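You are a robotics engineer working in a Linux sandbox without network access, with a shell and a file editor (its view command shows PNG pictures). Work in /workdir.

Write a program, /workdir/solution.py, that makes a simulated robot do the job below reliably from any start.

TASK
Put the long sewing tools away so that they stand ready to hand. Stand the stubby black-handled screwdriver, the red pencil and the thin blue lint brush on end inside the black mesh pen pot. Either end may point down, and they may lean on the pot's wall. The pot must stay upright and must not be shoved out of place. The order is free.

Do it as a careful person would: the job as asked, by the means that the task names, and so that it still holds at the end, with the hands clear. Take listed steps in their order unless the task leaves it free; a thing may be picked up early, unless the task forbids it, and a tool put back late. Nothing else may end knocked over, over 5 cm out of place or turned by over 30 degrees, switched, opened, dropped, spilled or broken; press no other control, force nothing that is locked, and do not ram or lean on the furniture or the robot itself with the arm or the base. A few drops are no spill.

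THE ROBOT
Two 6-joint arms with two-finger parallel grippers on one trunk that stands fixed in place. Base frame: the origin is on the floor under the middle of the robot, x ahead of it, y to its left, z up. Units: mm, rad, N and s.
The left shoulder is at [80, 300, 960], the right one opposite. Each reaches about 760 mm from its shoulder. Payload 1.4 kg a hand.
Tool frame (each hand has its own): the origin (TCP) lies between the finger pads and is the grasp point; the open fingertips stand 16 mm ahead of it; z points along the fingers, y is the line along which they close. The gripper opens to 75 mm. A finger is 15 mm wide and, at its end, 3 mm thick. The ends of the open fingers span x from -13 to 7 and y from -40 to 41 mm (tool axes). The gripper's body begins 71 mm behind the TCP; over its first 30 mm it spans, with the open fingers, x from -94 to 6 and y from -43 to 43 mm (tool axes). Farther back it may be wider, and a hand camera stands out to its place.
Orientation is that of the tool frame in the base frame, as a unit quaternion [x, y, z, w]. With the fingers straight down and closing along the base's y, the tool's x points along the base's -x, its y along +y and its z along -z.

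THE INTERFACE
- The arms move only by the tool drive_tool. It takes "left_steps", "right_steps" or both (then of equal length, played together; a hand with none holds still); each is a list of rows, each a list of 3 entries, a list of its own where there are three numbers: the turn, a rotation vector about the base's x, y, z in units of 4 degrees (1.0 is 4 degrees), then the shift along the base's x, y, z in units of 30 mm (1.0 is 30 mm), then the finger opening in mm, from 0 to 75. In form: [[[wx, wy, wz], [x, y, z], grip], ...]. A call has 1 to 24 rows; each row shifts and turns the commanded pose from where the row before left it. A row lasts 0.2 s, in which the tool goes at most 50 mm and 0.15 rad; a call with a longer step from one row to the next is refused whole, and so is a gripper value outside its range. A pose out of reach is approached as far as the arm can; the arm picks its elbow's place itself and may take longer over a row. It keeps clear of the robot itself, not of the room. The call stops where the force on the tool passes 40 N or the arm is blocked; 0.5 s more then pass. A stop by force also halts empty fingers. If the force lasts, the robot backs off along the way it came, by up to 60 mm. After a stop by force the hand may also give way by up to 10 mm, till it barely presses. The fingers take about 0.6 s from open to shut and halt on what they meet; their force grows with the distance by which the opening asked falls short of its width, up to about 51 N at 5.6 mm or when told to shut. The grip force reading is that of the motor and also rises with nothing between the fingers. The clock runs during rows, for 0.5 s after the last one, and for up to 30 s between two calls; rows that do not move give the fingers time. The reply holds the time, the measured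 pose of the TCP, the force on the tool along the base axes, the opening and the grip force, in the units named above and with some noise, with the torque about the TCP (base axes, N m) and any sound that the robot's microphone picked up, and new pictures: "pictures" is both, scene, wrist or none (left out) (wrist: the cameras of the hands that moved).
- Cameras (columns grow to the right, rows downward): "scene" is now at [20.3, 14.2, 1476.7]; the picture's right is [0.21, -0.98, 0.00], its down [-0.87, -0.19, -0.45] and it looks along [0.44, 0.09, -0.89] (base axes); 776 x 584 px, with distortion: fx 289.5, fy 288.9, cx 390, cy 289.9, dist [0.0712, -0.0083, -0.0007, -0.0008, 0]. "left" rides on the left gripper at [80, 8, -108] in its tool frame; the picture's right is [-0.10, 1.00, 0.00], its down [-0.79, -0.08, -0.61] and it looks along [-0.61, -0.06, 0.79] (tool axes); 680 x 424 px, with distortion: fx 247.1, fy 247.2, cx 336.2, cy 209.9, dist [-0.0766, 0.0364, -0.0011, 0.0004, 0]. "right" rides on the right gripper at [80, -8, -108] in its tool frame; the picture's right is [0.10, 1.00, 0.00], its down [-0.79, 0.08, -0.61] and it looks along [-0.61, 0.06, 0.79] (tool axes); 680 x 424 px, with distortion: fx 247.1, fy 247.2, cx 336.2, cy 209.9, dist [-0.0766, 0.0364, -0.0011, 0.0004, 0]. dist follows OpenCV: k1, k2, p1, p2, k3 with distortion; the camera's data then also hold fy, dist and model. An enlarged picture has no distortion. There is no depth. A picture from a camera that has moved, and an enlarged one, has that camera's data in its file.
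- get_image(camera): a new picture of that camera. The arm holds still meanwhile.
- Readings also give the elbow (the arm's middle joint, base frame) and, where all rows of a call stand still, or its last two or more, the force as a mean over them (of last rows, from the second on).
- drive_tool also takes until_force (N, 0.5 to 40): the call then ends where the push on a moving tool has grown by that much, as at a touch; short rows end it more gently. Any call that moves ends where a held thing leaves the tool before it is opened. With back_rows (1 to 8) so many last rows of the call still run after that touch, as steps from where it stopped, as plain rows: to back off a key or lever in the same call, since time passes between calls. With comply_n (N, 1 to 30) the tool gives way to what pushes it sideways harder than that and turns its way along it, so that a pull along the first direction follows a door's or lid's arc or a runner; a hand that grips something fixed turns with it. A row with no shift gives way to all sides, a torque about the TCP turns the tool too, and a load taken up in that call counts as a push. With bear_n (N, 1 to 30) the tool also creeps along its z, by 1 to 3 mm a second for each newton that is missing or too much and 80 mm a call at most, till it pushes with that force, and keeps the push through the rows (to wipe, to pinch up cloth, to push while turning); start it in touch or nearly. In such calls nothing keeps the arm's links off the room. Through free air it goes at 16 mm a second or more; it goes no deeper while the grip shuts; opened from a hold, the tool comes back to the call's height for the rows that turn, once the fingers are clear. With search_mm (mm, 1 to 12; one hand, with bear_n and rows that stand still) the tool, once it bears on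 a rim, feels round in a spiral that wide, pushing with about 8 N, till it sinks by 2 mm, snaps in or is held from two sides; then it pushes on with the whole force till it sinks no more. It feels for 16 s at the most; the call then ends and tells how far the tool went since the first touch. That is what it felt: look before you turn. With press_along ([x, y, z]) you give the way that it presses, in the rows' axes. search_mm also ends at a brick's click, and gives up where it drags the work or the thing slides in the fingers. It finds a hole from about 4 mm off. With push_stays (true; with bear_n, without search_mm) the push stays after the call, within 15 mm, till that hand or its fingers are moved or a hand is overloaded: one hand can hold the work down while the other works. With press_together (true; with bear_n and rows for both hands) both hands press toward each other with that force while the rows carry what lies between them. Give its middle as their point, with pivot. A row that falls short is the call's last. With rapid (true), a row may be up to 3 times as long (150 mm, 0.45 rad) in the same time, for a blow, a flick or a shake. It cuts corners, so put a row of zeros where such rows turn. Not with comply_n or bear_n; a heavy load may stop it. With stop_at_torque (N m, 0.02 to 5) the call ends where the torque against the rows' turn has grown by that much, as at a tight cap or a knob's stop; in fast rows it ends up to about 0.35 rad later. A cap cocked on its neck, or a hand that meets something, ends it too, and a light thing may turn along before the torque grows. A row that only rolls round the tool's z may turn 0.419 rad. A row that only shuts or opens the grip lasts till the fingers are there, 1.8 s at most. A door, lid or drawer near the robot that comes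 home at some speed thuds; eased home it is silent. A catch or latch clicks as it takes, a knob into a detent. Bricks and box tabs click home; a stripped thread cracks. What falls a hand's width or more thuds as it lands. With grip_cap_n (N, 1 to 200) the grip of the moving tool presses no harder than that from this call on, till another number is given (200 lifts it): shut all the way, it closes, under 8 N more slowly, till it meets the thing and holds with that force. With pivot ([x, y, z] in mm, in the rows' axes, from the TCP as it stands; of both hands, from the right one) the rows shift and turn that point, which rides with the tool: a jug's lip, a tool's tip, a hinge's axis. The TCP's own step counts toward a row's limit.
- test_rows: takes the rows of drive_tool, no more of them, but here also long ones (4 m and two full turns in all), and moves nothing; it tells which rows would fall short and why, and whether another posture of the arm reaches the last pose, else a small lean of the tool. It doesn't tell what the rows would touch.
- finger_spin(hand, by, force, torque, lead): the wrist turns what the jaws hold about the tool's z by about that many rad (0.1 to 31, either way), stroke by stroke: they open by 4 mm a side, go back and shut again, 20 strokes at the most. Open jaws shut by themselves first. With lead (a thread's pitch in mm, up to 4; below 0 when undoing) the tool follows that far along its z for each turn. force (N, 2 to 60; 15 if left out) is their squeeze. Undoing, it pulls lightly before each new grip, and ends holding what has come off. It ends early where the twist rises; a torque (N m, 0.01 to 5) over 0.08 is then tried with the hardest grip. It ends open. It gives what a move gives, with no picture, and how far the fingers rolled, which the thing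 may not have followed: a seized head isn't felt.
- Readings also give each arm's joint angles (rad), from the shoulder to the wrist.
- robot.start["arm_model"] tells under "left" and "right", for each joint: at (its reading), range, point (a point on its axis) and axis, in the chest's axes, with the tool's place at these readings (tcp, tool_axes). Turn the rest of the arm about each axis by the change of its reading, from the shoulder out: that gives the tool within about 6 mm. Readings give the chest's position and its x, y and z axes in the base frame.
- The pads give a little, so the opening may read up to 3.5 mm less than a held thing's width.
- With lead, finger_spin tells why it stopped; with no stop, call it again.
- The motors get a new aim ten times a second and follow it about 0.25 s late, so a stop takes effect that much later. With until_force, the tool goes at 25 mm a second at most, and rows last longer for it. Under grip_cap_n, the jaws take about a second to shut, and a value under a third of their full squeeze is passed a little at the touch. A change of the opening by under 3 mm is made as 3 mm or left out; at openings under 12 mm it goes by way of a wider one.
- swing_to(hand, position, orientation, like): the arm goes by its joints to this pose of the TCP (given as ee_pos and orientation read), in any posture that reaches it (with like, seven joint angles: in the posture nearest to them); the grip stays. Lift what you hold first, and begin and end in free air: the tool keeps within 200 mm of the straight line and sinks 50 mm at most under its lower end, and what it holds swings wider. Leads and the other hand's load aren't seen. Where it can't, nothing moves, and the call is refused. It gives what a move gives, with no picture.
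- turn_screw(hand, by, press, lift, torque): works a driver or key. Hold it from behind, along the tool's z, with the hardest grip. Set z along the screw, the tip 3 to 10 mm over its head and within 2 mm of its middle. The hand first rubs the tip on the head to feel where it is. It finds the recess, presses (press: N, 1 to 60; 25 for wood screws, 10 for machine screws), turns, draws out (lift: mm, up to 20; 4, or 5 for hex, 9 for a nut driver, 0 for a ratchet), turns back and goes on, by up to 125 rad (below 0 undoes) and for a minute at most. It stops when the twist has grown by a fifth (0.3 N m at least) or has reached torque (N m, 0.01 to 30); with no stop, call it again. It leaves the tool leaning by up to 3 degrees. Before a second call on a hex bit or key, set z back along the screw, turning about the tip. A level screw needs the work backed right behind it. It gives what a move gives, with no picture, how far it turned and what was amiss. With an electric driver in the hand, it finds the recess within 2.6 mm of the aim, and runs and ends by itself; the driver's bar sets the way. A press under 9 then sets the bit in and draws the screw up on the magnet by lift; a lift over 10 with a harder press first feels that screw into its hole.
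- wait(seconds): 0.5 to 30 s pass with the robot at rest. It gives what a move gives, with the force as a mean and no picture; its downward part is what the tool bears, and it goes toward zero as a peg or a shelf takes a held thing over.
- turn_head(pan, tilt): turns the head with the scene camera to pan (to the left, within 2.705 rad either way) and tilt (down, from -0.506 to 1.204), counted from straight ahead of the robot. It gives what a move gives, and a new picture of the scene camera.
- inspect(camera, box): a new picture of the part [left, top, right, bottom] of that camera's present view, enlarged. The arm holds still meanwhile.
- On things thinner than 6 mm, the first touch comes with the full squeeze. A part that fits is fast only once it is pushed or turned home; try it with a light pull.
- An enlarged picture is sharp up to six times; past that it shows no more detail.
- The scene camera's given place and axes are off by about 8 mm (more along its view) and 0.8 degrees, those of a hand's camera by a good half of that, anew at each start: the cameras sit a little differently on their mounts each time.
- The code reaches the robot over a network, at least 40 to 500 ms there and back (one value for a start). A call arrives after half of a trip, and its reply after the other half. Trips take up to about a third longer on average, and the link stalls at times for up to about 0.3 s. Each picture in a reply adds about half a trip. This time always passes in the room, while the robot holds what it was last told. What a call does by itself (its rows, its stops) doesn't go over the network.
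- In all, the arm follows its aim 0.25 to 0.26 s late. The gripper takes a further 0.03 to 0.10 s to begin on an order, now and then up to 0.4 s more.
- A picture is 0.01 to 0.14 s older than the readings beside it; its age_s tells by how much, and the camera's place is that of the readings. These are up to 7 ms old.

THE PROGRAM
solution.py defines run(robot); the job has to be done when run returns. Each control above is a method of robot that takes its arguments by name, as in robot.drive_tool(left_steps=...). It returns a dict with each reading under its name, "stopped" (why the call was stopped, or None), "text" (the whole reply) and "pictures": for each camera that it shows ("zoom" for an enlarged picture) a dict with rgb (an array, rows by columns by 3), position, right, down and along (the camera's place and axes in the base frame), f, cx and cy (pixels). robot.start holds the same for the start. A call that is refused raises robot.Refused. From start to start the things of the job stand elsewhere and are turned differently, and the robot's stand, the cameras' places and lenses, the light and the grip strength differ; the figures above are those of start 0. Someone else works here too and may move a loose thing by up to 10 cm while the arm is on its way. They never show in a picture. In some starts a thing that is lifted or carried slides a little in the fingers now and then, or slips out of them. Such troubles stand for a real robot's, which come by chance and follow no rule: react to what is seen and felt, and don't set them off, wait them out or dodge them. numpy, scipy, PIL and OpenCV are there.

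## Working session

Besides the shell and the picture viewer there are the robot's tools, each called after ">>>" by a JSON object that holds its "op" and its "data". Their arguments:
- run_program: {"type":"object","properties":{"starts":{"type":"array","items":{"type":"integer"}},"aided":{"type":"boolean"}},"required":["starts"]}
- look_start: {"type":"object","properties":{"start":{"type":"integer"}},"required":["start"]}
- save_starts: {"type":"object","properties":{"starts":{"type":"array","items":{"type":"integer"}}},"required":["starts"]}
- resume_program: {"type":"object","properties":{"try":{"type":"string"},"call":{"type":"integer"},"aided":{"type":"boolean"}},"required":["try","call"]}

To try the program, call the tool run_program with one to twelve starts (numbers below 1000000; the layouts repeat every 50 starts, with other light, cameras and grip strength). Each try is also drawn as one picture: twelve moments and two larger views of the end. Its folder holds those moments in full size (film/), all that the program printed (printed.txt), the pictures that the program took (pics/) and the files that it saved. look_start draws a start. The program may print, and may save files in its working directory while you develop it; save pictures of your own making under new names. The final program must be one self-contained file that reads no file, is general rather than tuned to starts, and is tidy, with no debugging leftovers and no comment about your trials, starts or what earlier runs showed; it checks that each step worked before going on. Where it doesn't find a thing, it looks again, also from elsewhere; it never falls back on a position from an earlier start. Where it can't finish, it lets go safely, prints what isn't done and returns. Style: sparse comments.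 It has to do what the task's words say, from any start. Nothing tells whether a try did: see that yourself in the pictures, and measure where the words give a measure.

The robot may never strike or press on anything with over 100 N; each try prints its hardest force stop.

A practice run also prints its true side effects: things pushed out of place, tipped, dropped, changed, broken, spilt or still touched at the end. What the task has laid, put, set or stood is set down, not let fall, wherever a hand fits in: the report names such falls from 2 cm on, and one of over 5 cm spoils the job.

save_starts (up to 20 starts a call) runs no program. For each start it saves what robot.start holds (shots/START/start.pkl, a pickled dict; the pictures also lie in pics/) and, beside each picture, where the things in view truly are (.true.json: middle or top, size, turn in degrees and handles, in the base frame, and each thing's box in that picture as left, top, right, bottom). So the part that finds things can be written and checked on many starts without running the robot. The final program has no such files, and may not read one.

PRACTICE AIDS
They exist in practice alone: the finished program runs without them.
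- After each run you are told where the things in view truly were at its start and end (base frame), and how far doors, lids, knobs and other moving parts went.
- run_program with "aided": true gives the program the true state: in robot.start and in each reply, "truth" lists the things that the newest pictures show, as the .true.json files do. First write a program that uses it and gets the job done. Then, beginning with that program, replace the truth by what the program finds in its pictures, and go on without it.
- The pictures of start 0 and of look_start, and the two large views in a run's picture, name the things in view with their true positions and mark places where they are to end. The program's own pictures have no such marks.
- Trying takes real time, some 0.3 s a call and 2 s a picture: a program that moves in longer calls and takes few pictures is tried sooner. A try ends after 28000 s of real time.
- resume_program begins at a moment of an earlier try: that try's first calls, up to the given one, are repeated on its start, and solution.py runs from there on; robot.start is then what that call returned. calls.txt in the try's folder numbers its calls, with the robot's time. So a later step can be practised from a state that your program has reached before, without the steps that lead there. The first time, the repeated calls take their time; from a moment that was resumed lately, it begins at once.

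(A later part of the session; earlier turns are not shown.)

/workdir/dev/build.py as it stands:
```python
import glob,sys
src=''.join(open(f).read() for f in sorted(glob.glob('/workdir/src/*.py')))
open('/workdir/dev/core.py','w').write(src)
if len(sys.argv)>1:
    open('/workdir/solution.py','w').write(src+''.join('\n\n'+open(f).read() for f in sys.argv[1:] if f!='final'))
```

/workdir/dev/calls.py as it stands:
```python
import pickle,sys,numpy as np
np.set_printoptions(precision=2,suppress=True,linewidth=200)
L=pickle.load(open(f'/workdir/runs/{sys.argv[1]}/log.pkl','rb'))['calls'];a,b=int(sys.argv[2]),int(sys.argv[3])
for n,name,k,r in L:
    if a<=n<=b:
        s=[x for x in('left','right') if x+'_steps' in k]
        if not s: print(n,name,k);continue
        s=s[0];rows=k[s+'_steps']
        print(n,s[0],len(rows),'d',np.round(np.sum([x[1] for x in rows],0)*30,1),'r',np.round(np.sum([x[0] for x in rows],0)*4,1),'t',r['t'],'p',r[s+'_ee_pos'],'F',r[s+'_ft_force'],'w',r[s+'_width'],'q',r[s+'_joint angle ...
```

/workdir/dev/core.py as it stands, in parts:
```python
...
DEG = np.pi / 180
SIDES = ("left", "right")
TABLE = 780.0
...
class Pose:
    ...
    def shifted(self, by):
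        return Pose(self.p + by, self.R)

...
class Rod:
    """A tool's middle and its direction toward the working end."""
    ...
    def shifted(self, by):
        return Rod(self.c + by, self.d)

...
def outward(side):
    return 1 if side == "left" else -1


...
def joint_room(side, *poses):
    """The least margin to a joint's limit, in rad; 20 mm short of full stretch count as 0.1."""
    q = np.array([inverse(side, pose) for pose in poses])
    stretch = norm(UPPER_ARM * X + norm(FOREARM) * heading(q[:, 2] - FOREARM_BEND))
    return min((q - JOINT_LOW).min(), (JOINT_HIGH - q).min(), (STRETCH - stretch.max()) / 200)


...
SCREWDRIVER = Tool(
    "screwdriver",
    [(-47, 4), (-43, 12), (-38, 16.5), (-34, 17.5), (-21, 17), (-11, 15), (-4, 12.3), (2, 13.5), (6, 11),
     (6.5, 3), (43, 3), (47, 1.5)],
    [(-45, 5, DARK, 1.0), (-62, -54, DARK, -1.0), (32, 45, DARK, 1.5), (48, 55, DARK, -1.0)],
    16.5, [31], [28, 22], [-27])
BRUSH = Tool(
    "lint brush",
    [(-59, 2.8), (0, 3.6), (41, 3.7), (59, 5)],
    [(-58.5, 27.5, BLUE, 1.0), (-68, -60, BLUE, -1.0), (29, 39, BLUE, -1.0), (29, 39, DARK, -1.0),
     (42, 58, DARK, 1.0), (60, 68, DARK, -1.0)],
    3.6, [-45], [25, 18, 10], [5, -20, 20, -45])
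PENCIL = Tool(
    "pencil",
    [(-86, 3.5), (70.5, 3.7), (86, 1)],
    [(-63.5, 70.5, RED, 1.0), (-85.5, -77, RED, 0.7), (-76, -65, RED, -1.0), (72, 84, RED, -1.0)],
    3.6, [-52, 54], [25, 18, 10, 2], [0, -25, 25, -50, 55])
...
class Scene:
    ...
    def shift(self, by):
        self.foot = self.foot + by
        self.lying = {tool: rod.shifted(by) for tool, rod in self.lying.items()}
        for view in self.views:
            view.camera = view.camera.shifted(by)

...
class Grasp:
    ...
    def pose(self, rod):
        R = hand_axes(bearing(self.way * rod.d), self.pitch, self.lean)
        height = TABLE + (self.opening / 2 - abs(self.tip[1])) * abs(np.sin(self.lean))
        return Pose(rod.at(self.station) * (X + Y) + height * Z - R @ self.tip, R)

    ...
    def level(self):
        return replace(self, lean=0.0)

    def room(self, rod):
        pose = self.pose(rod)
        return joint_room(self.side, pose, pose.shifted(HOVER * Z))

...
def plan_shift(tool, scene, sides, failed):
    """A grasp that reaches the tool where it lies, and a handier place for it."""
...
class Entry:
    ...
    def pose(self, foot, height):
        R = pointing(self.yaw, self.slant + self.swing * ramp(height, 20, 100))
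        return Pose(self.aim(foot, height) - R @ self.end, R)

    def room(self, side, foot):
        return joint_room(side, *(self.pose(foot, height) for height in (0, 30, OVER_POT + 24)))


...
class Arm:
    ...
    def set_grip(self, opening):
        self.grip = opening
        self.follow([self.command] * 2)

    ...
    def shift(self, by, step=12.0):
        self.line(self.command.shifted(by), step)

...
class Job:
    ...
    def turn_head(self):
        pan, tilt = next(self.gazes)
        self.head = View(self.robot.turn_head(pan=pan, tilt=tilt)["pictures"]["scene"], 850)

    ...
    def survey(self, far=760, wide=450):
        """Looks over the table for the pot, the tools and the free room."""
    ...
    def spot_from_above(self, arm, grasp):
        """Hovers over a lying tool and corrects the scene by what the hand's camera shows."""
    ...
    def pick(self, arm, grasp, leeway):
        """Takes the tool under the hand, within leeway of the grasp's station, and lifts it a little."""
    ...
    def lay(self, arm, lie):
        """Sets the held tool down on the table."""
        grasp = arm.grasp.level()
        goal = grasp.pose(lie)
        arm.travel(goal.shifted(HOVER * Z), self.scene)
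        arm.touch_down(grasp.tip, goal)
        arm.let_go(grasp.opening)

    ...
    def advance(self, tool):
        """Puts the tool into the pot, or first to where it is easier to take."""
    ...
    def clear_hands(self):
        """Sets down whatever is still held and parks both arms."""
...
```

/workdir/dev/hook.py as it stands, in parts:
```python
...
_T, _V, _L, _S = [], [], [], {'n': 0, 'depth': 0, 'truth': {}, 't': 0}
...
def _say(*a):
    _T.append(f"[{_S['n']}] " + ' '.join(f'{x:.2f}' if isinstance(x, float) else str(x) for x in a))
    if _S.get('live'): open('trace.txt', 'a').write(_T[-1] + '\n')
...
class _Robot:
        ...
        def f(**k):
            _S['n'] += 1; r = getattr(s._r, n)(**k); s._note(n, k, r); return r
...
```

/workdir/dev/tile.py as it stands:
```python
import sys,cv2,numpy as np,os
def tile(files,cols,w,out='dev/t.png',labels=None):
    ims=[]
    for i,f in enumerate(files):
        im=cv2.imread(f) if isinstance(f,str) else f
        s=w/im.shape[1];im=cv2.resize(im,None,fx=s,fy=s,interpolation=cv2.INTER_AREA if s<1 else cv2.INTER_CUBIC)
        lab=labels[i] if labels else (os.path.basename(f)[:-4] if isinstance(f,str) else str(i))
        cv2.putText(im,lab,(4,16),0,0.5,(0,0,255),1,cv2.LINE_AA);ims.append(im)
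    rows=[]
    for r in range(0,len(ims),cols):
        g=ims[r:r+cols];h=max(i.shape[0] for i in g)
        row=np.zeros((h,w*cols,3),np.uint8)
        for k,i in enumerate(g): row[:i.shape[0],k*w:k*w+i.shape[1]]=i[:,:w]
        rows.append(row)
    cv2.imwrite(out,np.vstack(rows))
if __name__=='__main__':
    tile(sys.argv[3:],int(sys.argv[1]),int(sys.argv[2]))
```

>>> {"op": "run_program", "data": {"starts": [0,2], "aided": true}}

```text
start 0: the program ran to its end; ended at 629 s after 389 calls; force stops 0; side effects: none; picture: runs/014_start0/film.png
truly, at the start (base frame, mm): stubby screwdriver middle [485.0, -168.0, 796.0], turned 155.0 degrees; pen pot middle [579.0, 34.0, 829.0], turned -174.0 degrees; pencil middle [679.0, 232.0, 784.0], turned -98.0 degrees; lint brush middle [643.0, -74.0, 784.0], turned -87.0 degrees; marking chalk middle [771.0, 289.0, 783.0], turned -20.0 degrees; marking chalk middle [774.0, 361.0, 783.0], turned -70.0 degrees; calico swatch middle [774.0, -133.0, 780.0], its own corners [[707.0, -81.0, 781.0], [711.0, -180.0, 780.0], [840.0, -182.0, 780.0], [835.0, -84.0, 781.0]], 100% lying open; cotton swatch middle [783.0, 147.0, 780.0], its own corners [[729.0, 212.0, 780.0], [711.0, 115.0, 782.0], [836.0, 84.0, 780.0], [854.0, 181.0, 780.0]], 100% lying open
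truly, at the end (base frame, mm): stubby screwdriver middle [582.0, 35.0, 831.0], turned -104.0 degrees; pen pot middle [580.0, 34.0, 829.0], turned -174.0 degrees; pencil middle [715.0, 225.0, 784.0], turned -102.0 degrees; lint brush middle [679.0, -66.0, 784.0], turned -76.0 degrees
truly, parts that move: front machine bobbin cover slides from 0 (shut) to 32 (open) mm: 0 at the start, 0 to 0 on the way, 0 at the end; tweezers leg turns from 0 (shut) to 3 (open) degrees: -0 at the start, -0 to -0 on the way, -0 at the end; front machine presser foot slides from 0 (shut) to 9 (open) mm: -0 at the start, -0 to -0 on the way, -0 at the end; front machine reverse lever slides from 0 (shut) to 13 (open) mm: -0 at the start, -0 to -0 on the way, -0 at the end; front machine stitch length dial turns from 0 (shut) to 120 (open) degrees: 40 at the start, 40 to 40 on the way, 40 at the end; front machine stitch dial turns from 0 (shut) to 180 (open) degrees: 0 at the start, 0 to 0 on the way, 0 at the end; front machine tension dial turns from 0 (shut) to 200 (open) degrees: 80 at the start, 80 to 80 on the way, 80 at the end; front machine threader grip turns from 0 (shut) to 10 (open) degrees: -0 at the start, -0 to -0 on the way, -0 at the end
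Trying again: the lint brush is not in the fingers
Trying again: the lint brush is not in the fingers
Trying again: no hand reaches the lint brush and the pot
Trying again: no hand reaches the lint brush and the pot
Trying again: no hand reaches the lint brush and the pot
Trying again: no hand reaches the lint brush and the pot
Trying again: no hand reaches the lint brush and the pot
Trying again: no hand reaches the lint brush and the pot
Trying again: no hand reaches the lint brush and the pot
Trying again: no hand reaches the lint brush and the pot
Trying again: no hand reaches the lint brush and the pot
Trying again: no hand reaches the lint brush and the pot
Trying again: the pencil is not in the fingers
Trying again: the pencil is not in the fingers
Trying again: no hand reaches the pencil and the pot
Trying again: no hand reaches the pencil and the pot
Trying again: no hand reaches the pencil and the pot
Trying again: no hand reaches the pencil and the pot
Trying again: no hand reaches the pencil and the pot
Trying again: no hand reaches the pencil and the pot
Trying again: no hand reaches the pencil and the pot
Trying again: no hand reaches the pencil and the pot
Trying again: no hand reaches the pencil and the pot
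Trying again: no hand reaches the pencil and the pot
Not done: the lint brush is not seen to stand in the pot.
Not done: the pencil is not seen to stand in the pot.

start 2: the program ran to its end; ended at 398 s after 301 calls; force stops 0; side effects: none; picture: runs/014_start2/film.png
truly, at the start (base frame, mm): stubby screwdriver middle [497.0, -67.0, 796.0], turned -67.0 degrees; pen pot middle [639.0, 21.0, 829.0], turned -15.0 degrees; pencil middle [640.0, 196.0, 784.0], turned -100.0 degrees; lint brush middle [628.0, -268.0, 784.0], turned -98.0 degrees; marking chalk middle [774.0, 311.0, 783.0], turned -70.0 degrees; marking chalk middle [771.0, 239.0, 783.0], turned -20.0 degrees; calico swatch middle [774.0, -183.0, 780.0], its own corners [[707.0, -131.0, 781.0], [711.0, -230.0, 780.0], [840.0, -232.0, 780.0], [835.0, -134.0, 781.0]], 100% lying open; cotton swatch middle [783.0, 97.0, 780.0], its own corners [[729.0, 162.0, 780.0], [711.0, 65.0, 782.0], [836.0, 34.0, 780.0], [854.0, 131.0, 780.0]], 100% lying open
truly, at the end (base frame, mm): stubby screwdriver middle [646.0, 28.0, 831.0], turned -121.0 degrees; pen pot middle [640.0, 22.0, 829.0], turned -16.0 degrees; pencil middle [618.0, 22.0, 870.0], turned 151.0 degrees; lint brush middle [636.0, 6.0, 843.0], turned -150.0 degrees
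truly, parts that move: front machine bobbin cover slides from 0 (shut) to 32 (open) mm: 0 at the start, 0 to 0 on the way, 0 at the end; front machine threader grip turns from 0 (shut) to 10 (open) degrees: -0 at the start, -0 to -0 on the way, -0 at the end; front machine needle bar slides from 0 (shut) to 32 (open) mm: 0 at the start, 0 to 0 on the way, 0 at the end; front machine tension dial turns from 0 (shut) to 200 (open) degrees: 80 at the start, 80 to 80 on the way, 80 at the end; front machine presser foot slides from 0 (shut) to 9 (open) mm: -0 at the start, -0 to -0 on the way, -0 at the end; tweezers leg turns from 0 (shut) to 3 (open) degrees: -0 at the start, -0 to -0 on the way, -0 at the end; front machine stitch dial turns from 0 (shut) to 180 (open) degrees: 0 at the start, 0 to 0 on the way, 0 at the end; front machine stitch length dial turns from 0 (shut) to 120 (open) degrees: 40 at the start, 40 to 40 on the way, 40 at the end
Trying again: the pencil is not between the fingers
All three tools stand in the pot.
```

```bash
cd /workdir && cut -c1-200 runs/014_start0/trace.txt | awk -F'[][]' '$2>40 && $2<190' | grep -v "find_lying v.* pencil" | head -80
```

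```text
[43] find_lying v7 lint brush [651.3 -67.4 783.6] yaw -87 tilt 89 score 59.3 q 0.84 0.84  true [643.0, -74.0, 784.0] yaw -87.0 tilt 0
[43] find_lying v8 screwdriver [ 509.3 -281.9  797.7] yaw 131 tilt 88 score 27.1 q 0.63 1.00  true [514.0, -296.0, 796.0] yaw 127.0 tilt 22
[43] find_lying v8 lint brush [651.  -66.7 783.6] yaw -86 tilt 87 score 66.9 q 0.81 1.00  true [643.0, -74.0, 784.0] yaw -87.0 tilt 0
[43] POT GRASP screwdriver right s31 w-1 p28 l0 room 0.10 gap 169.93
[45] mount v9 [ 3.6 -0.4 -3.5] 0.35
[45] find_lying v9 screwdriver [ 511.2 -290.1  794. ] yaw 127 tilt 80 score 47.2 q 0.85 1.00  true [514.0, -296.0, 796.0] yaw 127.0 tilt 22
[55] lower True at [ 493.3 -266.4  782.8] off [ 0.6 -0.7] to 755.00 tips 782.71 F 6.70
[56] fit_lying v10 screwdriver [ 508.4 -296.1  794.9] yaw 127 tilt 82 score 41.9 q 0.77 1.00 moved [-2.8 -6.1  0.8] [ 1.2  0.8 -0.4] 
[57] grip 0.00 -> 5.60
[58] picked [29.1  0.  19.9] -159 plan [31.1  0.  16. ] offset [ 10.7 -11.2] w 5.60
[60] find_pot v11 [588.7  35.1 780. ] 0.58
[61] side v12 [-14.9 -13.9   3.5] [-2.   0.7] 0.75
[62] side v13 [-0.5  0.8  0.6] [-2.3  0.7] 0.77
[62] entry yaw 60 slant 59 + 7 lean 10 spot [4. 8. 4.] end [72.8  0.  37.1] room 0.18
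[67] find_pot v14 [588.8  35.1 780. ] 0.60
[67] carried v14 score 27.77 turn [-0.7  1.5  1.8] tip moved [ 17.   -6.1 -17.1] ERR [1.5 2.  2.7]
[67] entry yaw 60 slant 60 + 7 lean 10 spot [ 2. 10.  4.] end [73.5  2.5 35.3] room 0.24
[72] find_pot v16 [588.6  35.  780. ] 0.52
[72] carried v16 score 21.24 turn [ 0.4  0.8 -1.2] tip moved [-0.5  2.6  0.5] ERR [1.6 2.8 4.3]
[72] entry yaw 60 slant 61 + 7 lean 10 spot [4. 8. 4.] end [73.8  0.8 34.3] room 0.26
[72] line_up bias [-18.5   1.4  16.8] w 5.60
[76] reach err [-0.1  0.3  3.1]
[92] lower False at [574.4  45.2 816.8] off [0.3 0.8] to 816.82 tips 885.24 F 0.00
[97] lower False at [574.2  44.7 803.7] off [0.2 0.3] to 802.82 tips 872.29 F 1.40
[98] grip 14.60 -> 14.60
[103] find_pot v20 [589.2  35.4 780. ] 0.55
[104] side v21 [-15.  -13.9   3.6] [-2.   0.7] 0.72
[105] side v22 [-0.7  0.9  0.5] [-1.6  0.6] 0.75
[106] side v23 [-15.6   2.9  15.6] [-0.2 -2.6] 0.72
[107] side v24 [-0.8 -1.1  0.3] [-0.4 -2.6] 0.75
[107] standing [20, 22, 24] screwdriver score 29.41 [ 5.2 11.3 49.6] lean 14 [-2, 2, 30] ERR [ 3.2 10.3 -1.4]
[107] find_lying v18 lint brush [651.2 -72.5 783.6] yaw -89 tilt 90 score 56.5 q 0.86 0.78  true [643.0, -74.0, 784.0] yaw -87.0 tilt 0
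[107] find_lying v19 lint brush [651.  -71.3 783.6] yaw -85 tilt 86 score 66.3 q 0.81 1.00  true [643.0, -74.0, 784.0] yaw -87.0 tilt 0
[107] SHIFT lint brush right s20 w-1 p18 l-32 ([500.0, -340.0], -90, np.float64(0.13), 28)
[110] mount v25 [ 2.1 -0.4 -5.1] 0.42
[110] find_lying v25 lint brush [652.7 -67.7 786.3] yaw -89 tilt 90 score 64.7 q 0.91 0.84  true [643.0, -74.0, 784.0] yaw -87.0 tilt 0
[113] reach err [-0.9  0.6 -3. ]
[119] lower True at [653.6 -87.1 803.4] off [0.6 0.6] to 763.48 tips 793.95 F 3.00
[120] fit_lying v26 lint brush [644.4 -70.5 797.6] yaw -91 tilt 87 score 52.5 q 0.68 0.99 moved [-8.3 -2.8  0. ] [-3.2 -0.1 -2. ] 
[133] lower True at [646.5 -86.3 804.4] off [2.7 0.7] to 763.48 tips 794.43 F 4.50
[134] fit_lying v27 lint brush [643.5 -67.8 798. ] yaw -90 tilt 89 score 63.1 q 0.77 1.00 moved [-0.9 -1.1  0. ] [2.4 0.  1.1] 
[136] grip 0.00 -> 0.00
[137] SETBACK the lint brush is not in the fingers
[142] find_pot v30 [589.1  39.  780. ] 0.55
[143] side v31 [-14.9 -17.5   3.4] [-1.8  0.8] 0.74
[144] side v32 [-0.7  0.8  0.6] [-1.6  0.7] 0.75
[145] side v33 [-15.6   1.1  15.2] [-0.1 -2.7] 0.72
[146] side v34 [-1.2 -2.7  0.9] [-0.3 -2.5] 0.75
[146] standing [30, 32, 34] screwdriver score 29.80 [ 5.4 11.6 49.1] lean 16 [-2, 2, 30] ERR [ 3.4 10.6 -1.9]
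[146] find_lying v28 lint brush [667.1 -65.9 783.6] yaw -86 tilt 89 score 57.0 q 0.82 0.84  true [658.0, -72.0, 785.0] yaw -85.0 tilt 47
[146] find_lying v29 screwdriver [651.9 -75.1 797.1] yaw -83 tilt 89 score 10.3 q 0.30 1.00  true [582.0, 35.0, 831.0] yaw -104.0 tilt 97
[146] find_lying v29 lint brush [666.9 -65.7 783.6] yaw -86 tilt 89 score 65.2 q 0.79 1.00  true [658.0, -72.0, 785.0] yaw -85.0 tilt 47
[146] SHIFT lint brush right s20 w-1 p18 l-36 ([500.0, -340.0], -90, np.float64(0.12), 26)
[149] mount v35 [ 0.9  0.2 -2.5] 0.39
[149] find_lying v35 lint brush [664.3 -65.7 794.8] yaw -88 tilt 89 score 64.9 q 0.88 0.87  true [658.0, -72.0, 785.0] yaw -85.0 tilt 47
[150] reach err [2.2 0.9 1.7]
[156] lower True at [665.  -84.2 805.4] off [-0.1  1.6] to 764.40 tips 795.05 F 4.20
[157] fit_lying v36 lint brush [658.4 -64.7 798.7] yaw -88 tilt 87 score 59.4 q 0.74 1.00 moved [-5.9  1.   0. ] [-1.8 -0.1 -0.5] 
[169] lower True at [659.8 -85.3 806. ] off [0.8 0.5] to 764.40 tips 795.24 F 3.90
[170] fit_lying v37 lint brush [657.6 -65.  798.8] yaw -88 tilt 89 score 58.8 q 0.71 1.00 moved [-0.9  0.1  0. ] [1.7 0.1 0.6] 
[172] grip 0.00 -> 0.00
[173] SETBACK the lint brush is not in the fingers
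[178] find_pot v40 [589.2  39.  780. ] 0.55
[179] side v41 [-15.1 -17.    3.7] [-1.9  0.5] 0.70
[180] side v42 [-0.7  0.8  0.5] [-1.5  0.6] 0.74
[181] side v43 [-15.7   0.3  15.2] [-0.1 -2.7] 0.72
[182] side v44 [-1.  -2.3  0.8] [-0.4 -2.6] 0.75
[182] standing [40, 42, 44] screwdriver score 29.30 [ 4.8 10.7 49. ] lean 17 [-2, 2, 30] ERR [ 2.8  9.7 -2. ]
[182] find_lying v38 lint brush [687.8 -60.1 783.6] yaw -74 tilt 88 score 59.9 q 0.87 0.84  true [679.0, -66.0, 784.0] yaw -76.0 tilt 90
[182] find_lying v39 screwdriver [674.1 -69.  797.6] yaw -74 tilt 88 score 10.0 q 0.30 1.00  true [582.0, 35.0, 831.0] yaw -104.0 tilt 97
[182] find_lying v39 lint brush [687.6 -60.3 783.6] yaw -75 tilt 87 score 64.7 q 0.80 1.00  true [679.0, -66.0, 784.0] yaw -76.0 tilt 90
[182] SHIFT lint brush None None
[182] SETBACK no hand reaches the lint brush and the pot
[185] find_pot v47 [589.2  39.  780. ] 0.55
[186] side v48 [-15.1 -17.    3.7] [-1.9  0.6] 0.71
[187] side v49 [-0.7  0.8  0.5] [-1.5  0.6] 0.74
[188] side v50 [-15.5   0.7  15.1] [-0.1 -2.7] 0.72
[189] side v51 [-1.1 -2.1  0.7] [-0.4 -2.5] 0.75
[189] standing [47, 49, 51] screwdriver score 29.95 [ 4.8 10.4 49.5] lean 15 [-2, 2, 30] ERR [ 2.8  9.4 -1.5]
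[189] find_lying v45 lint brush [687.8 -60.1 783.6] yaw -74 tilt 87 score 59.9 q 0.87 0.84  true [679.0, -66.0, 784.0] yaw -76.0 tilt 90
```

```bash
cd /workdir && cut -c1-200 runs/014_start2/trace.txt | grep "carried\|standing\|SETB\|line_up" 
```

```text
[33] carried v10 score 23.70 turn [-0.7 -2.7  2.1] tip moved [ 1.3 -3.8  2.2] ERR [2.  2.  2.2]
[36] carried v12 score 19.91 turn [-1.4 -2.6  3.9] tip moved [-0.3  1.8 -0.1] ERR [3.6 0.4 1.1]
[36] line_up bias [-3.2 12.4 -1.2] w 5.60
[69] standing [16, 18, 20] screwdriver score 46.05 [ 8.3  9.5 51. ] lean 1 [8, 16, 22] ERR [ 2.3  3.5 -0. ]
[112] standing [25, 27, 29] screwdriver score 46.04 [ 8.8  9.1 51. ] lean 1 [8, 16, 22] ERR [ 2.8  3.1 -0. ]
[137] carried v35 score 41.39 turn [ 1.  -0.2 -1.8] tip moved [ 5.3  7.2 -0.1] ERR [0.1 0.8 1.6]
[140] carried v37 score 37.74 turn [ 0.4  0.6 -0.7] tip moved [-0.1  0.4 -1.4] ERR [-0.5  1.8  0.3]
[144] carried v39 score 41.45 turn [-0.1  0.1  0.1] tip moved [ 0.7 -3.9  0.3] ERR [-0.8  1.7  2.6]
[144] line_up bias [-2.4 -6.8  1.1] w 6.10
[173] standing [43, 45, 47] screwdriver score 29.81 [ 8.1  9.1 51. ] lean 1 [8, 13, 8] ERR [ 2.1  3.1 -0. ]
[173] standing [43, 45, 47] lint brush score 52.39 [ -4.2 -16.4  63. ] lean 2 [-2, 30, 24] ERR [-0.2 -0.4 -0. ]
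[212] standing [52, 54, 56] screwdriver score 29.29 [ 8.   8.9 51. ] lean 1 [8, 13, 8] ERR [ 2.   2.9 -0. ]
[212] standing [52, 54, 56] lint brush score 51.48 [ -3.4 -15.4  63. ] lean 1 [-3, 29, 25] ERR [ 0.6  0.6 -0. ]
[226] SETBACK the pencil is not between the fingers
[236] standing [61, 63, 65] screwdriver score 29.01 [ 7.9  9.2 51. ] lean 1 [8, 13, 8] ERR [ 1.9  3.2 -0. ]
[236] standing [61, 63, 65] lint brush score 52.20 [ -4.2 -17.3  62.9] lean 3 [-2, 30, 24] ERR [-0.2 -1.3 -0.1]
[260] carried v71 score 52.43 turn [ 0.1  2.9 -0.2] tip moved [ 4.3 -0.7  6.4] ERR [ 0.1  3.3 24.4]
[264] carried v73 score 45.58 turn [ 0.3 -0.5 -0.7] tip moved [ -0.6  -5.6 -21.6] ERR [1.  2.1 2.5]
[268] carried v75 score 44.96 turn [-0.1  0.2  0.2] tip moved [-0.  -0.2 -0.1] ERR [0.9 1.4 2.5]
[268] line_up bias [-9.1 10.2 14.7] w 5.80
[301] standing [79, 81, 83] screwdriver score 27.19 [ 8.6  9.1 51. ] lean 0 [8, 12, 8] ERR [ 2.6  3.1 -0. ]
[301] standing [79, 81, 83] lint brush score 22.35 [ -3.6 -16.1  62.9] lean 2 [-3, 0, 26] ERR [ 0.4 -0.1 -0.1]
[301] standing [79, 81, 83] pencil score 142.03 [-21.2   0.7  90. ] lean 2 [24, 54, 64] ERR [ 0.8  0.7 -0. ]
```

```bash
cd /workdir && python3 dev/calls.py 014_start0 126 137 | cut -c1-190; grep -n "SHIFT\|grip 0\|lower True" runs/013_start0/trace.txt | cut -c1-140 | tail -22; python3 dev/tile.py 3 520 runs/014_start0/v2{5,7}.jpg runs/014_start0/v1{4,5}.jpg runs/014_start0/v2{2,4}.jpg
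```

```text
126 r 1 d [ 0.  -0.3 -4. ] r [ 0. -0.  0.] t 184.9 p [641.2, -88.1, 835.3] F [2.9, 0.2, 1.3] w 46.1 q [0.236, 0.963, 0.0, 1.234, 0.312, 1.403, 1.791] 
127 r 1 d [-0.2 -0.  -4. ] r [-0.  0.  0.] t 185.8 p [641.0, -88.1, 833.3] F [-5.3, -1.7, 1.9] w 46.1 q [0.236, 0.965, 0.0, 1.241, 0.3, 1.403, 1.791] 
128 r 1 d [-0.1 -0.  -4. ] r [0. 0. 0.] t 186.7 p [641.3, -88.6, 829.8] F [-1.9, -0.9, 2.6] w 46.1 q [0.236, 0.972, 0.0, 1.241, 0.295, 1.403, 1.791] 
129 r 1 d [-0.3  0.3 -4. ] r [0. 0. 0.] t 187.7 p [641.5, -88.0, 828.1] F [-7.3, -1.8, 2.7] w 46.1 q [0.236, 0.974, 0.0, 1.246, 0.283, 1.403, 1.791] 
130 r 1 d [-0.5 -0.1 -4. ] r [0. 0. 0.] t 188.6 p [640.9, -88.2, 823.3] F [-7.1, -1.7, 2.6] w 46.1 q [0.236, 0.981, 0.0, 1.253, 0.271, 1.403, 1.791] 
131 r 1 d [-0.1  0.  -4. ] r [0. 0. 0.] t 189.4 p [641.9, -87.5, 822.7] F [2.4, -0.3, 2.4] w 46.1 q [0.236, 0.984, 0.0, 1.253, 0.264, 1.401, 1.791] 
132 r 1 d [ 0.  0. -4.] r [0. 0. 0.] t 190.3 p [642.5, -88.0, 822.0] F [-2.1, -1.8, 3.3] w 46.1 q [0.236, 0.986, 0.0, 1.253, 0.257, 1.401, 1.791] 
133 r 1 d [ 0.  0. -4.] r [0. 0. 0.] t 191.2 p [643.2, -87.5, 822.1] F [-1.7, -0.7, 4.5] w 46.1 q [0.236, 0.988, 0.0, 1.255, 0.25, 1.401, 1.791] 
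134 get_image {'camera': 'right'}
135 r 7 d [ 0.   0.  -8.8] r [0. 0. 0.] t 193.6 p [645.1, -86.3, 813.6] F [-0.4, -0.9, 4.3] w 12.9 q [0.236, 1.009, 0.0, 1.257, 0.216, 1.398, 1.796] 
136 r 2 d [0. 0. 0.] r [0. 0. 0.] t 195.1 p [648.1, -84.9, 817.3] F [-3.3, -1.8, 3.3] w 0.0 q [0.237, 1.009, 0.0, 1.253, 0.204, 1.396, 1.796] 
137 r 7 d [ 0.  0. 60.] r [0. 0. 0.] t 197.2 p [634.2, -87.8, 840.8] F [-4.0, -1.2, -2.6] w 0.0 q [0.239, 0.941, 0.0, 1.237, 0.358, 1.401, 1.798] 
79:[152] grip 0.00 -> 5.80
89:[165] lower True at [606.2  58.8 915.4] off [11.3  6.2] to 816.37 tips 964.86 F 3.60
104:[186] lower True at [592.6  62.8 917.1] off [5.5 3.2] to 816.18 tips 964.52 F 5.20
127:[229] lower True at [ 507.7 -254.6  779.2] off [ 3.2 -1.5] to 755.00 tips 779.23 F 7.30
136:[248] lower True at [ 513.1 -251.8  781.2] off [ 0.1 -0.5] to 755.00 tips 781.08 F 4.50
138:[250] grip 0.00 -> 5.60
148:[280] lower True at [590.5  39.9 806.6] off [7.4 4.2] to 797.97 tips 872.46 F 3.80
155:[287] SHIFT lint brush right s5 w-1 p24 l-28 ([500.0, -260.0], -75, np.float64(0.09), 26)
158:[297] lower True at [653.7 -68.8 803.2] off [0.7 1.4] to 762.51 tips 794.25 F 5.00
160:[309] lower True at [643.3 -69.4 804.3] off [0.2 0.3] to 762.51 tips 794.88 F 2.70
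162:[312] grip 0.00 -> 6.10
164:[325] lower True at [ 502.2 -263.5  788.2] off [0.9 1.4] to 755.00 tips 788.17 F 4.90
173:[344] lower True at [ 482.7 -203.3  777.6] off [-0.6 -0.9] to 755.00 tips 777.41 F 4.20
175:[346] grip 0.00 -> 6.10
186:[380] lower True at [572.3  26.5 808. ] off [6. 5.] to 796.04 tips 904.60 F 3.60
191:[387] SHIFT pencil left s0 w-1 p6 l-36 ([540.0, 260.0], -120, np.float64(0.13), 53)
195:[403] lower True at [679.8 255.3 786.8] off [0.6 0.6] to 764.40 tips 776.43 F 3.70
197:[406] grip 0.00 -> 5.40
199:[419] lower True at [541.3 280.5 780.6] off [1.3 0.5] to 755.00 tips 780.35 F 6.10
207:[441] lower True at [501.6 214.7 775.7] off [0.2 0.7] to 755.00 tips 775.70 F 5.00
209:[443] grip 0.00 -> 6.00
220:[476] lower True at [594.2  17.4 786.5] off [ 7.8 -3.1] to 778.90 tips 918.23 F 5.60
```

View /workdir/dev/t.png

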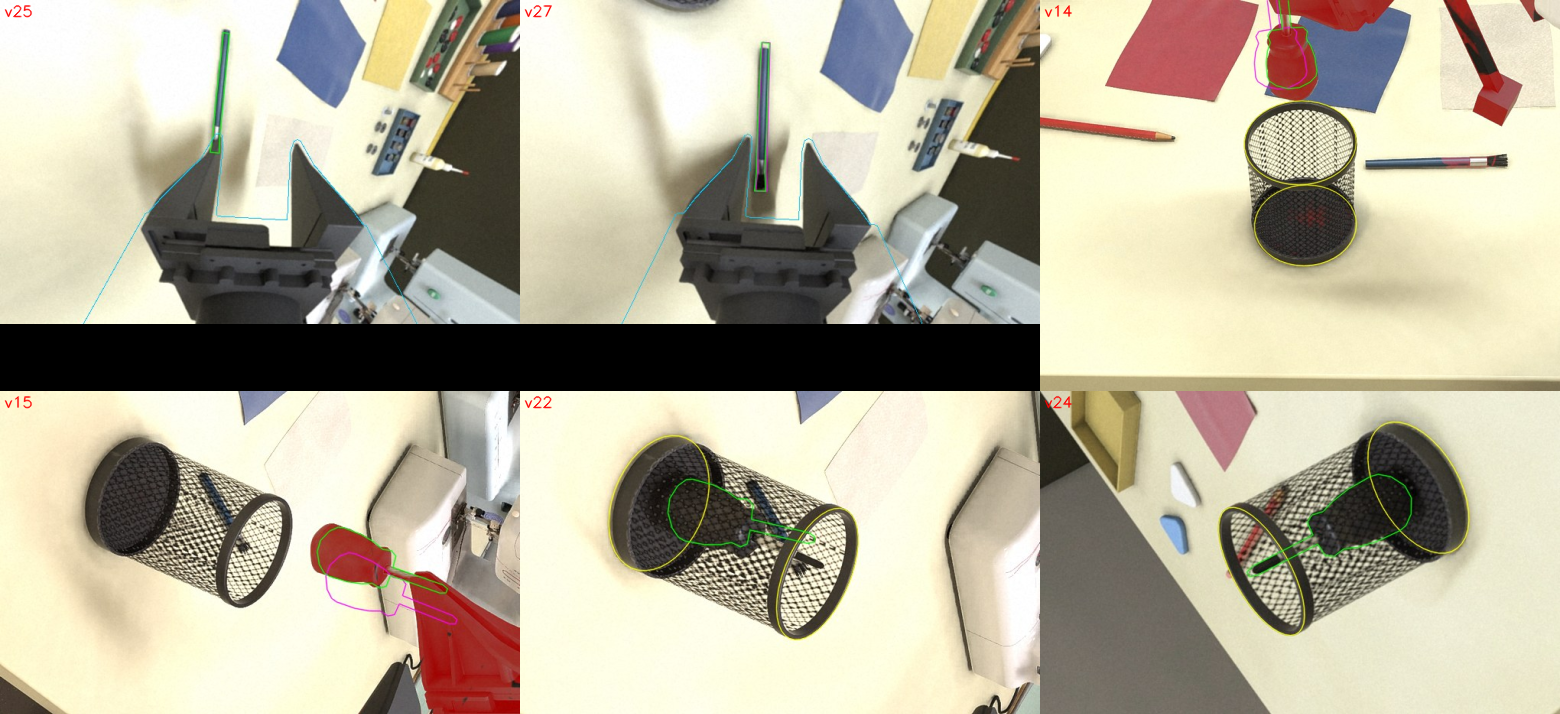

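```bash
cd /workdir && grep "SHIFT pencil\|grip 0" runs/014_start0/trace.txt | cut -c1-120 | head -9; cat > dev/exp1.py <<'E'
def _shut(variant):
    def shut(s, width, lean):
        global GRIP_FORCE
        z0 = s.pose.p[2]
        if variant == 'step': _old(s, width, lean)
        else:
            if variant != 'plain': s.shift(-10 * Z)
            if variant == 'soft':
                GRIP_FORCE = 5; s.set_grip(0.0); GRIP_FORCE = 25; _S['w1'] = s.opening
            s.set_grip(0.0)
        _S['res'] = f'w {s.opening} dz {s.pose.p[2] - z0:.1f} F {s.borne}'
    return shut
_old = Arm.shut
def _work(s):
    s.clear_hands(); s.turn_head()
    def safe(f):
        try: s.clear_hands(); s.survey(); f(); return True
        except Setback as e: return False
    for _ in range(4):
        if not s.inserted: safe(lambda: s.advance(SCREWDRIVER))
    for tool, side in ((BRUSH, 'right'), (PENCIL, 'left')):
        arm = s.arms[side]; lie = Rod(np.array([555., 300 * outward(side), TABLE + 3.6]), Y)
        def place():
            g, _ = plan_shift(tool, s.scene, SIDES, []); assert g.side == side
            Arm.shut = _old; s.spot_from_above(arm, g); s.pick(arm, g, 15)
            s.lay(arm, max((lie, Rod(lie.c, -lie.d)), key=lambda l: g.level().room(l) * 0 + joint_room(side, g.level().pose(l.shifted(-80 * X)))))
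        ok = False
        for variant, pitch, opening in [(v, p, o) for p in (18, 4) for v, o in (('step', 0), ('plain', 0), ('press', 0), ('soft', 0), ('press', 30))]:
            for _ in range(3):
                ok = ok or safe(place)
            def trial():
                rod = s.scene.lying[tool]
                g = max((Grasp(side, tool, 5, w, pitch * DEG, l * DEG) for w in (1, -1) for l in (34, -34)), key=lambda g: g.room(rod) + 5 * g.pose(rod).R[0, 2])
                Grasp.opening = property(lambda g: opening if opening and abs(g.lean) > 0.5 else max(g.width + 20, 32) + 26 * abs(g.lean))
                Arm.shut = _shut(variant); _S['res'] = 'not shut'
                s.spot_from_above(arm, g); s.pick(arm, g, 15); _S['res'] += f' lifted {arm.opening}'; s.lay(arm, Rod(lie.c, Y * np.sign(rod.d[1])))
            ok = safe(trial)
            _say('RESULT', tool.name, variant, pitch, opening, ok, _S.get('res'))
    return []
Job.work = _work
E
python3 dev/build.py dev/hook.py dev/exp1.py
```

```text
[23] grip 0.00 -> 34.90
[57] grip 0.00 -> 5.60
[136] grip 0.00 -> 0.00
[172] grip 0.00 -> 0.00
[252] SHIFT pencil left s0 w-1 p6 l-36 ([540.0, 260.0], -120, np.float64(0.1), 50)
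[275] grip 0.00 -> 0.00
[286] SHIFT pencil left s0 w-1 p-6 l-36 ([540.0, 260.0], -120, np.float64(0.05), 82)
[308] grip 0.00 -> 0.00
[319] SHIFT pencil None None
```

>>> {"op": "run_program", "data": {"starts": [5,7], "aided": true}}

```text
start 5: the program ran to its end; ended at 1797 s after 1038 calls; force stops 4, the hardest at 40 N; side effects: none; picture: runs/015_start5/film.png
truly, at the start (base frame, mm): stubby screwdriver middle [489.0, -121.0, 796.0], turned -44.0 degrees; pen pot middle [462.0, 56.0, 829.0], turned -172.0 degrees; pencil middle [558.0, 299.0, 784.0], turned 150.0 degrees; lint brush middle [619.0, -159.0, 784.0], turned -114.0 degrees; marking chalk middle [724.0, 311.0, 783.0], turned -70.0 degrees; marking chalk middle [721.0, 239.0, 783.0], turned -20.0 degrees; calico swatch middle [724.0, -183.0, 780.0], its own corners [[657.0, -131.0, 781.0], [661.0, -230.0, 780.0], [790.0, -232.0, 780.0], [785.0, -134.0, 781.0]], 100% lying open; cotton swatch middle [733.0, 97.0, 780.0], its own corners [[679.0, 162.0, 780.0], [661.0, 65.0, 782.0], [786.0, 34.0, 780.0], [804.0, 131.0, 780.0]], 100% lying open; denim swatch middle [723.0, -44.0, 781.0], its own corners [[671.0, 22.0, 781.0], [650.0, -74.0, 781.0], [774.0, -107.0, 781.0], [795.0, -11.0, 781.0]], 100% lying open
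truly, at the end (base frame, mm): stubby screwdriver middle [469.0, 81.0, 829.0], turned 77.0 degrees; pen pot middle [466.0, 63.0, 829.0], turned -173.0 degrees; pencil middle [569.0, 295.0, 784.0], turned 85.0 degrees; lint brush middle [564.0, -303.0, 784.0], turned 92.0 degrees
truly, parts that move: front machine bobbin cover slides from 0 (shut) to 32 (open) mm: 0 at the start, 0 to 0 on the way, 0 at the end; front machine threader grip turns from 0 (shut) to 10 (open) degrees: -0 at the start, -0 to -0 on the way, -0 at the end; front machine needle bar slides from 0 (shut) to 32 (open) mm: 0 at the start, 0 to 0 on the way, 0 at the end; front machine presser foot slides from 0 (shut) to 9 (open) mm: -0 at the start, -0 to -0 on the way, -0 at the end; front machine tension dial turns from 0 (shut) to 200 (open) degrees: 80 at the start, 80 to 80 on the way, 80 at the end; front machine stitch dial turns from 0 (shut) to 180 (open) degrees: 0 at the start, 0 to 0 on the way, 0 at the end; front machine stitch length dial turns from 0 (shut) to 120 (open) degrees: 40 at the start, 40 to 40 on the way, 40 at the end; tweezers leg turns from 0 (shut) to 3 (open) degrees: -0 at the start, -0 to -0 on the way, -0 at the end
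: r = f(*a, **k)
             ~^^^^^^^^^
  File "solution.py", line 758, in plan_shift
    rod = scene.lying[tool]
          ~~~~~~~~~~~^^^^^^
KeyError: Tool(name='pencil', profile=[(-86, 3.5), (70.5, 3.7), (86, 1)], marks=[(-63.5, 70.5, 0, 1.0), (-85.5, -77, 0, 0.7), (-76, -65, 0, -1.0), (72, 84, 0, -1.0)], axis_height=3.6, holds=[-52, 54], pitches=[25, 18, 10, 2], handles=[0, -25, 25, -50, 55])

start 7: the program ran to its end; ended at 2079 s after 1294 calls; force stops 2, the hardest at 40 N; side effects: none; picture: runs/015_start7/film.png
truly, at the start (base frame, mm): stubby screwdriver middle [505.0, -228.0, 796.0], turned 34.0 degrees; pen pot middle [462.0, -2.0, 829.0], turned -152.0 degrees; pencil middle [485.0, 261.0, 784.0], turned -90.0 degrees; lint brush middle [600.0, -188.0, 784.0], turned -117.0 degrees; marking chalk middle [724.0, 311.0, 783.0], turned -70.0 degrees; marking chalk middle [721.0, 239.0, 783.0], turned -20.0 degrees; calico swatch middle [724.0, -183.0, 780.0], its own corners [[657.0, -131.0, 781.0], [661.0, -230.0, 780.0], [790.0, -232.0, 780.0], [785.0, -134.0, 781.0]], 100% lying open; cotton swatch middle [733.0, 97.0, 780.0], its own corners [[679.0, 162.0, 780.0], [661.0, 65.0, 782.0], [786.0, 34.0, 780.0], [804.0, 131.0, 780.0]], 100% lying open; denim swatch middle [723.0, -44.0, 781.0], its own corners [[671.0, 22.0, 781.0], [650.0, -74.0, 781.0], [774.0, -107.0, 781.0], [795.0, -11.0, 781.0]], 100% lying open
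truly, at the end (base frame, mm): stubby screwdriver middle [469.0, 14.0, 832.0], turned 68.0 degrees; pen pot middle [465.0, 0.0, 829.0], turned -153.0 degrees; pencil middle [586.0, 297.0, 784.0], turned 92.0 degrees; lint brush middle [573.0, -308.0, 784.0], turned 86.0 degrees; marking chalk middle [724.0, 311.0, 783.0], turned -70.0 degrees; marking chalk middle [721.0, 239.0, 783.0], turned -20.0 degrees; cotton swatch middle [733.0, 97.0, 780.0], its own corners [[679.0, 162.0, 780.0], [661.0, 65.0, 782.0], [786.0, 34.0, 780.0], [804.0, 131.0, 780.0]], 100% lying open; empty parts tray middle [840.0, 270.0, 789.0], turned -90.0 degrees; thimble middle [900.0, 150.0, 790.0], turned -90.0 degrees; denim swatch middle [723.0, -44.0, 781.0], its own corners [[671.0, 22.0, 781.0], [650.0, -74.0, 781.0], [774.0, -107.0, 781.0], [795.0, -11.0, 781.0]], 100% lying open; duster middle [875.0, 13.0, 781.0], its own corners [[805.0, 73.0, 781.0], [814.0, -56.0, 781.0], [944.0, -47.0, 781.0], [934.0, 82.0, 781.0]], 100% lying open; zip foot middle [1002.0, 302.0, 786.0], turned -88.0 degrees
truly, parts that move: front machine bobbin cover slides from 0 (shut) to 32 (open) mm: 0 at the start, 0 to 0 on the way, 0 at the end; front machine threader grip turns from 0 (shut) to 10 (open) degrees: -0 at the start, -0 to -0 on the way, -0 at the end; front machine needle bar slides from 0 (shut) to 32 (open) mm: 0 at the start, 0 to 0 on the way, 0 at the end; tweezers leg turns from 0 (shut) to 3 (open) degrees: -0 at the start, -0 to -0 on the way, -0 at the end; front machine presser foot slides from 0 (shut) to 9 (open) mm: -0 at the start, -0 to -0 on the way, -0 at the end; front machine reverse lever slides from 0 (shut) to 13 (open) mm: -0 at the start, -0 to -0 on the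 way, -0 at the end; front machine tension dial turns from 0 (shut) to 200 (open) degrees: 80 at the start, 80 to 80 on the way, 80 at the end; front machine stitch dial turns from 0 (shut) to 180 (open) degrees: 0 at the start, 0 to 0 on the way, 0 at the end
All three tools stand in the pot.
```

```bash
cd /workdir && for s in 5 7; do grep "RESULT\|SETB\|STOPP" runs/015_start$s/trace.txt | cut -c1-130; echo; done; grep "carried\|line_up\|lower.*to 7[89]\|lower.*to 8" runs/015_start5/trace.txt | head | cut -c1-150;  grep "standing" runs/015_start5/trace.txt | head -1; tail -30 runs/015_start5/trace.txt | grep "find_lying\|find_pot\|SETB" | cut -c1-170
```

```text
[10] SETBACK the screwdriver is not where it was
[17] SETBACK the screwdriver may have been moved
[186] SETBACK the fingers do not get around the lint brush
[254] SETBACK the lint brush is not in the fingers
[254] RESULT lint brush step 18 0 False w 0.4 dz -8.4 F 3.8
[319] SETBACK the lint brush is not in the fingers
[319] RESULT lint brush plain 18 0 False w 0.0 dz -6.3 F 1.9
[383] SETBACK the lint brush is not in the fingers
[383] RESULT lint brush press 18 0 False w 0.0 dz -14.1 F 3.1
[447] STOPPED stopped in row 1 (right hand): the force on the tool passed its limit at 40 N (the readings are from after the stop)
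[447] SETBACK stopped in row 1 (right hand): the force on the tool passed its limit at 40 N (the readings are from after the stop)
[447] RESULT lint brush soft 18 0 False not shut
[528] RESULT lint brush press 18 30 True w 6.3 dz -3.8 F 4.3 lifted 6.5
[551] STOPPED stopped in row 4 (right hand): the force on the tool passed its limit at 40 N (the readings are from after the stop)
[551] SETBACK stopped in row 4 (right hand): the force on the tool passed its limit at 40 N (the readings are from after the stop)
[551] RESULT lint brush step 4 0 False not shut
[616] SETBACK the lint brush is not in the fingers
[616] RESULT lint brush plain 4 0 False w 0.0 dz -6.4 F 2.1
[683] STOPPED stopped in row 1 (right hand): the force on the tool passed its limit at 40 N (the readings are from after the stop)
[683] SETBACK stopped in row 1 (right hand): the force on the tool passed its limit at 40 N (the readings are from after the stop)
[683] RESULT lint brush press 4 0 False not shut
[749] STOPPED stopped in row 1 (right hand): the force on the tool passed its limit at 40 N (the readings are from after the stop)
[749] SETBACK stopped in row 1 (right hand): the force on the tool passed its limit at 40 N (the readings are from after the stop)
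[749] RESULT lint brush soft 4 0 False not shut
[812] SETBACK the lint brush is not between the fingers
[812] RESULT lint brush press 4 30 False not shut
[887] SETBACK the pencil is not in the fingers
[887] RESULT pencil step 18 0 False w 0.0 dz -14.1 F 2.1
[959] SETBACK the pencil is not in the fingers
[959] RESULT pencil plain 18 0 False w 0.0 dz -8.3 F 1.8
[1028] SETBACK the pencil is not in the fingers
[1028] RESULT pencil press 18 0 False w 0.0 dz -9.3 F 3.3

[9] SETBACK the screwdriver may have been moved
[157] SETBACK the lint brush is not where it was
[157] RESULT lint brush step 18 0 False not shut
[207] SETBACK the lint brush is not where it was
[207] RESULT lint brush plain 18 0 False not shut
[272] SETBACK the lint brush is not in the fingers
[272] RESULT lint brush press 18 0 False w 0.0 dz -13.0 F 2.0
[325] SETBACK the lint brush is not where it was
[325] RESULT lint brush soft 18 0 False not shut
[390] SETBACK the lint brush is not between the fingers
[390] RESULT lint brush press 18 30 False not shut
[458] STOPPED stopped in row 2 (right hand): the force on the tool passed its limit at 40 N (the readings are from after the stop)
[458] SETBACK stopped in row 2 (right hand): the force on the tool passed its limit at 40 N (the readings are from after the stop)
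[458] RESULT lint brush step 4 0 False not shut
[524] SETBACK the lint brush is not in the fingers
[524] RESULT lint brush plain 4 0 False w 0.0 dz -6.5 F 2.2
[587] STOPPED stopped in row 1 (right hand): the force on the tool passed its limit at 40 N (the readings are from after the stop)
[587] SETBACK stopped in row 1 (right hand): the force on the tool passed its limit at 40 N (the readings are from after the stop)
[587] RESULT lint brush press 4 0 False not shut
[670] RESULT lint brush soft 4 0 True w 7.0 dz -9.3 F 6.1 lifted 6.4
[695] SETBACK the lint brush is not in the fingers
[695] RESULT lint brush press 4 30 False w 0.0 dz -8.9 F 4.6
[761] SETBACK the pencil is not in the fingers
[761] RESULT pencil step 18 0 False w 0.0 dz -7.8 F 4.0
[824] SETBACK the pencil is not in the fingers
[824] RESULT pencil plain 18 0 False w 0.0 dz -6.2 F 2.3
[877] SETBACK the pencil may have been moved
[877] RESULT pencil press 18 0 False not shut
[943] SETBACK the pencil is not in the fingers
[943] RESULT pencil soft 18 0 False w 0.0 dz -7.1 F 4.3
[992] SETBACK the pencil may have been moved
[992] RESULT pencil press 18 30 False not shut
[1058] SETBACK the pencil is not in the fingers
[1058] RESULT pencil step 4 0 False w 1.0 dz -8.6 F 4.4
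[1131] RESULT pencil plain 4 0 True w 5.8 dz -9.5 F 2.6 lifted 5.8
[1155] SETBACK the pencil is not in the fingers
[1155] RESULT pencil press 4 0 False w 0.0 dz -12.5 F 3.1
[1220] SETBACK the pencil is not in the fingers
[1220] RESULT pencil soft 4 0 False w 0.0 dz -6.6 F 4.5
[1294] STOPPED stopped in row 2 (left hand): the held thing left the tool; the commanded pose is now the measured one
[1294] SETBACK stopped in row 2 (left hand): the held thing left the tool; the commanded pose is now the measured one
[1294] RESULT pencil press 4 30 False not shut

[93] carried v21 score 21.71 turn [-0.3  2.7  0.7] tip moved [6.  0.3 1.2] ERR [ 1.8 -3.1  8.7]
[97] carried v23 score 16.14 turn [-0.4 -5.1  1.3] tip moved [-0.2  0.  -2. ] ERR [ 1.6 -6.   8.2]
[97] line_up bias [-7.2  3.3 -0.2] w 5.70
[114] lower False at [453.8  62.8 795.7] off [-2.2 -0.7] to 799.76 tips 860.47 F 1.30
[118] lower True at [460.5  68.7 789.8] off [4.5 5.2] to 785.76 tips 855.03 F 4.30
[128] standing [27, 29, 31] screwdriver score 28.74 [ 3.4 24.4 46.2] lean 26 [0, -1, 30] ERR [ 0.4  6.4 -2.8]
[1034] find_pot v264 [470.2  67.1 780. ] 0.32
[1038] find_lying v263 lint brush [ 562.7 -303.6  783.6] yaw 91 tilt 90 score 63.6 q 0.82 1.00  true [564.0, -303.0, 784.0] yaw 92.0 tilt 0
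```

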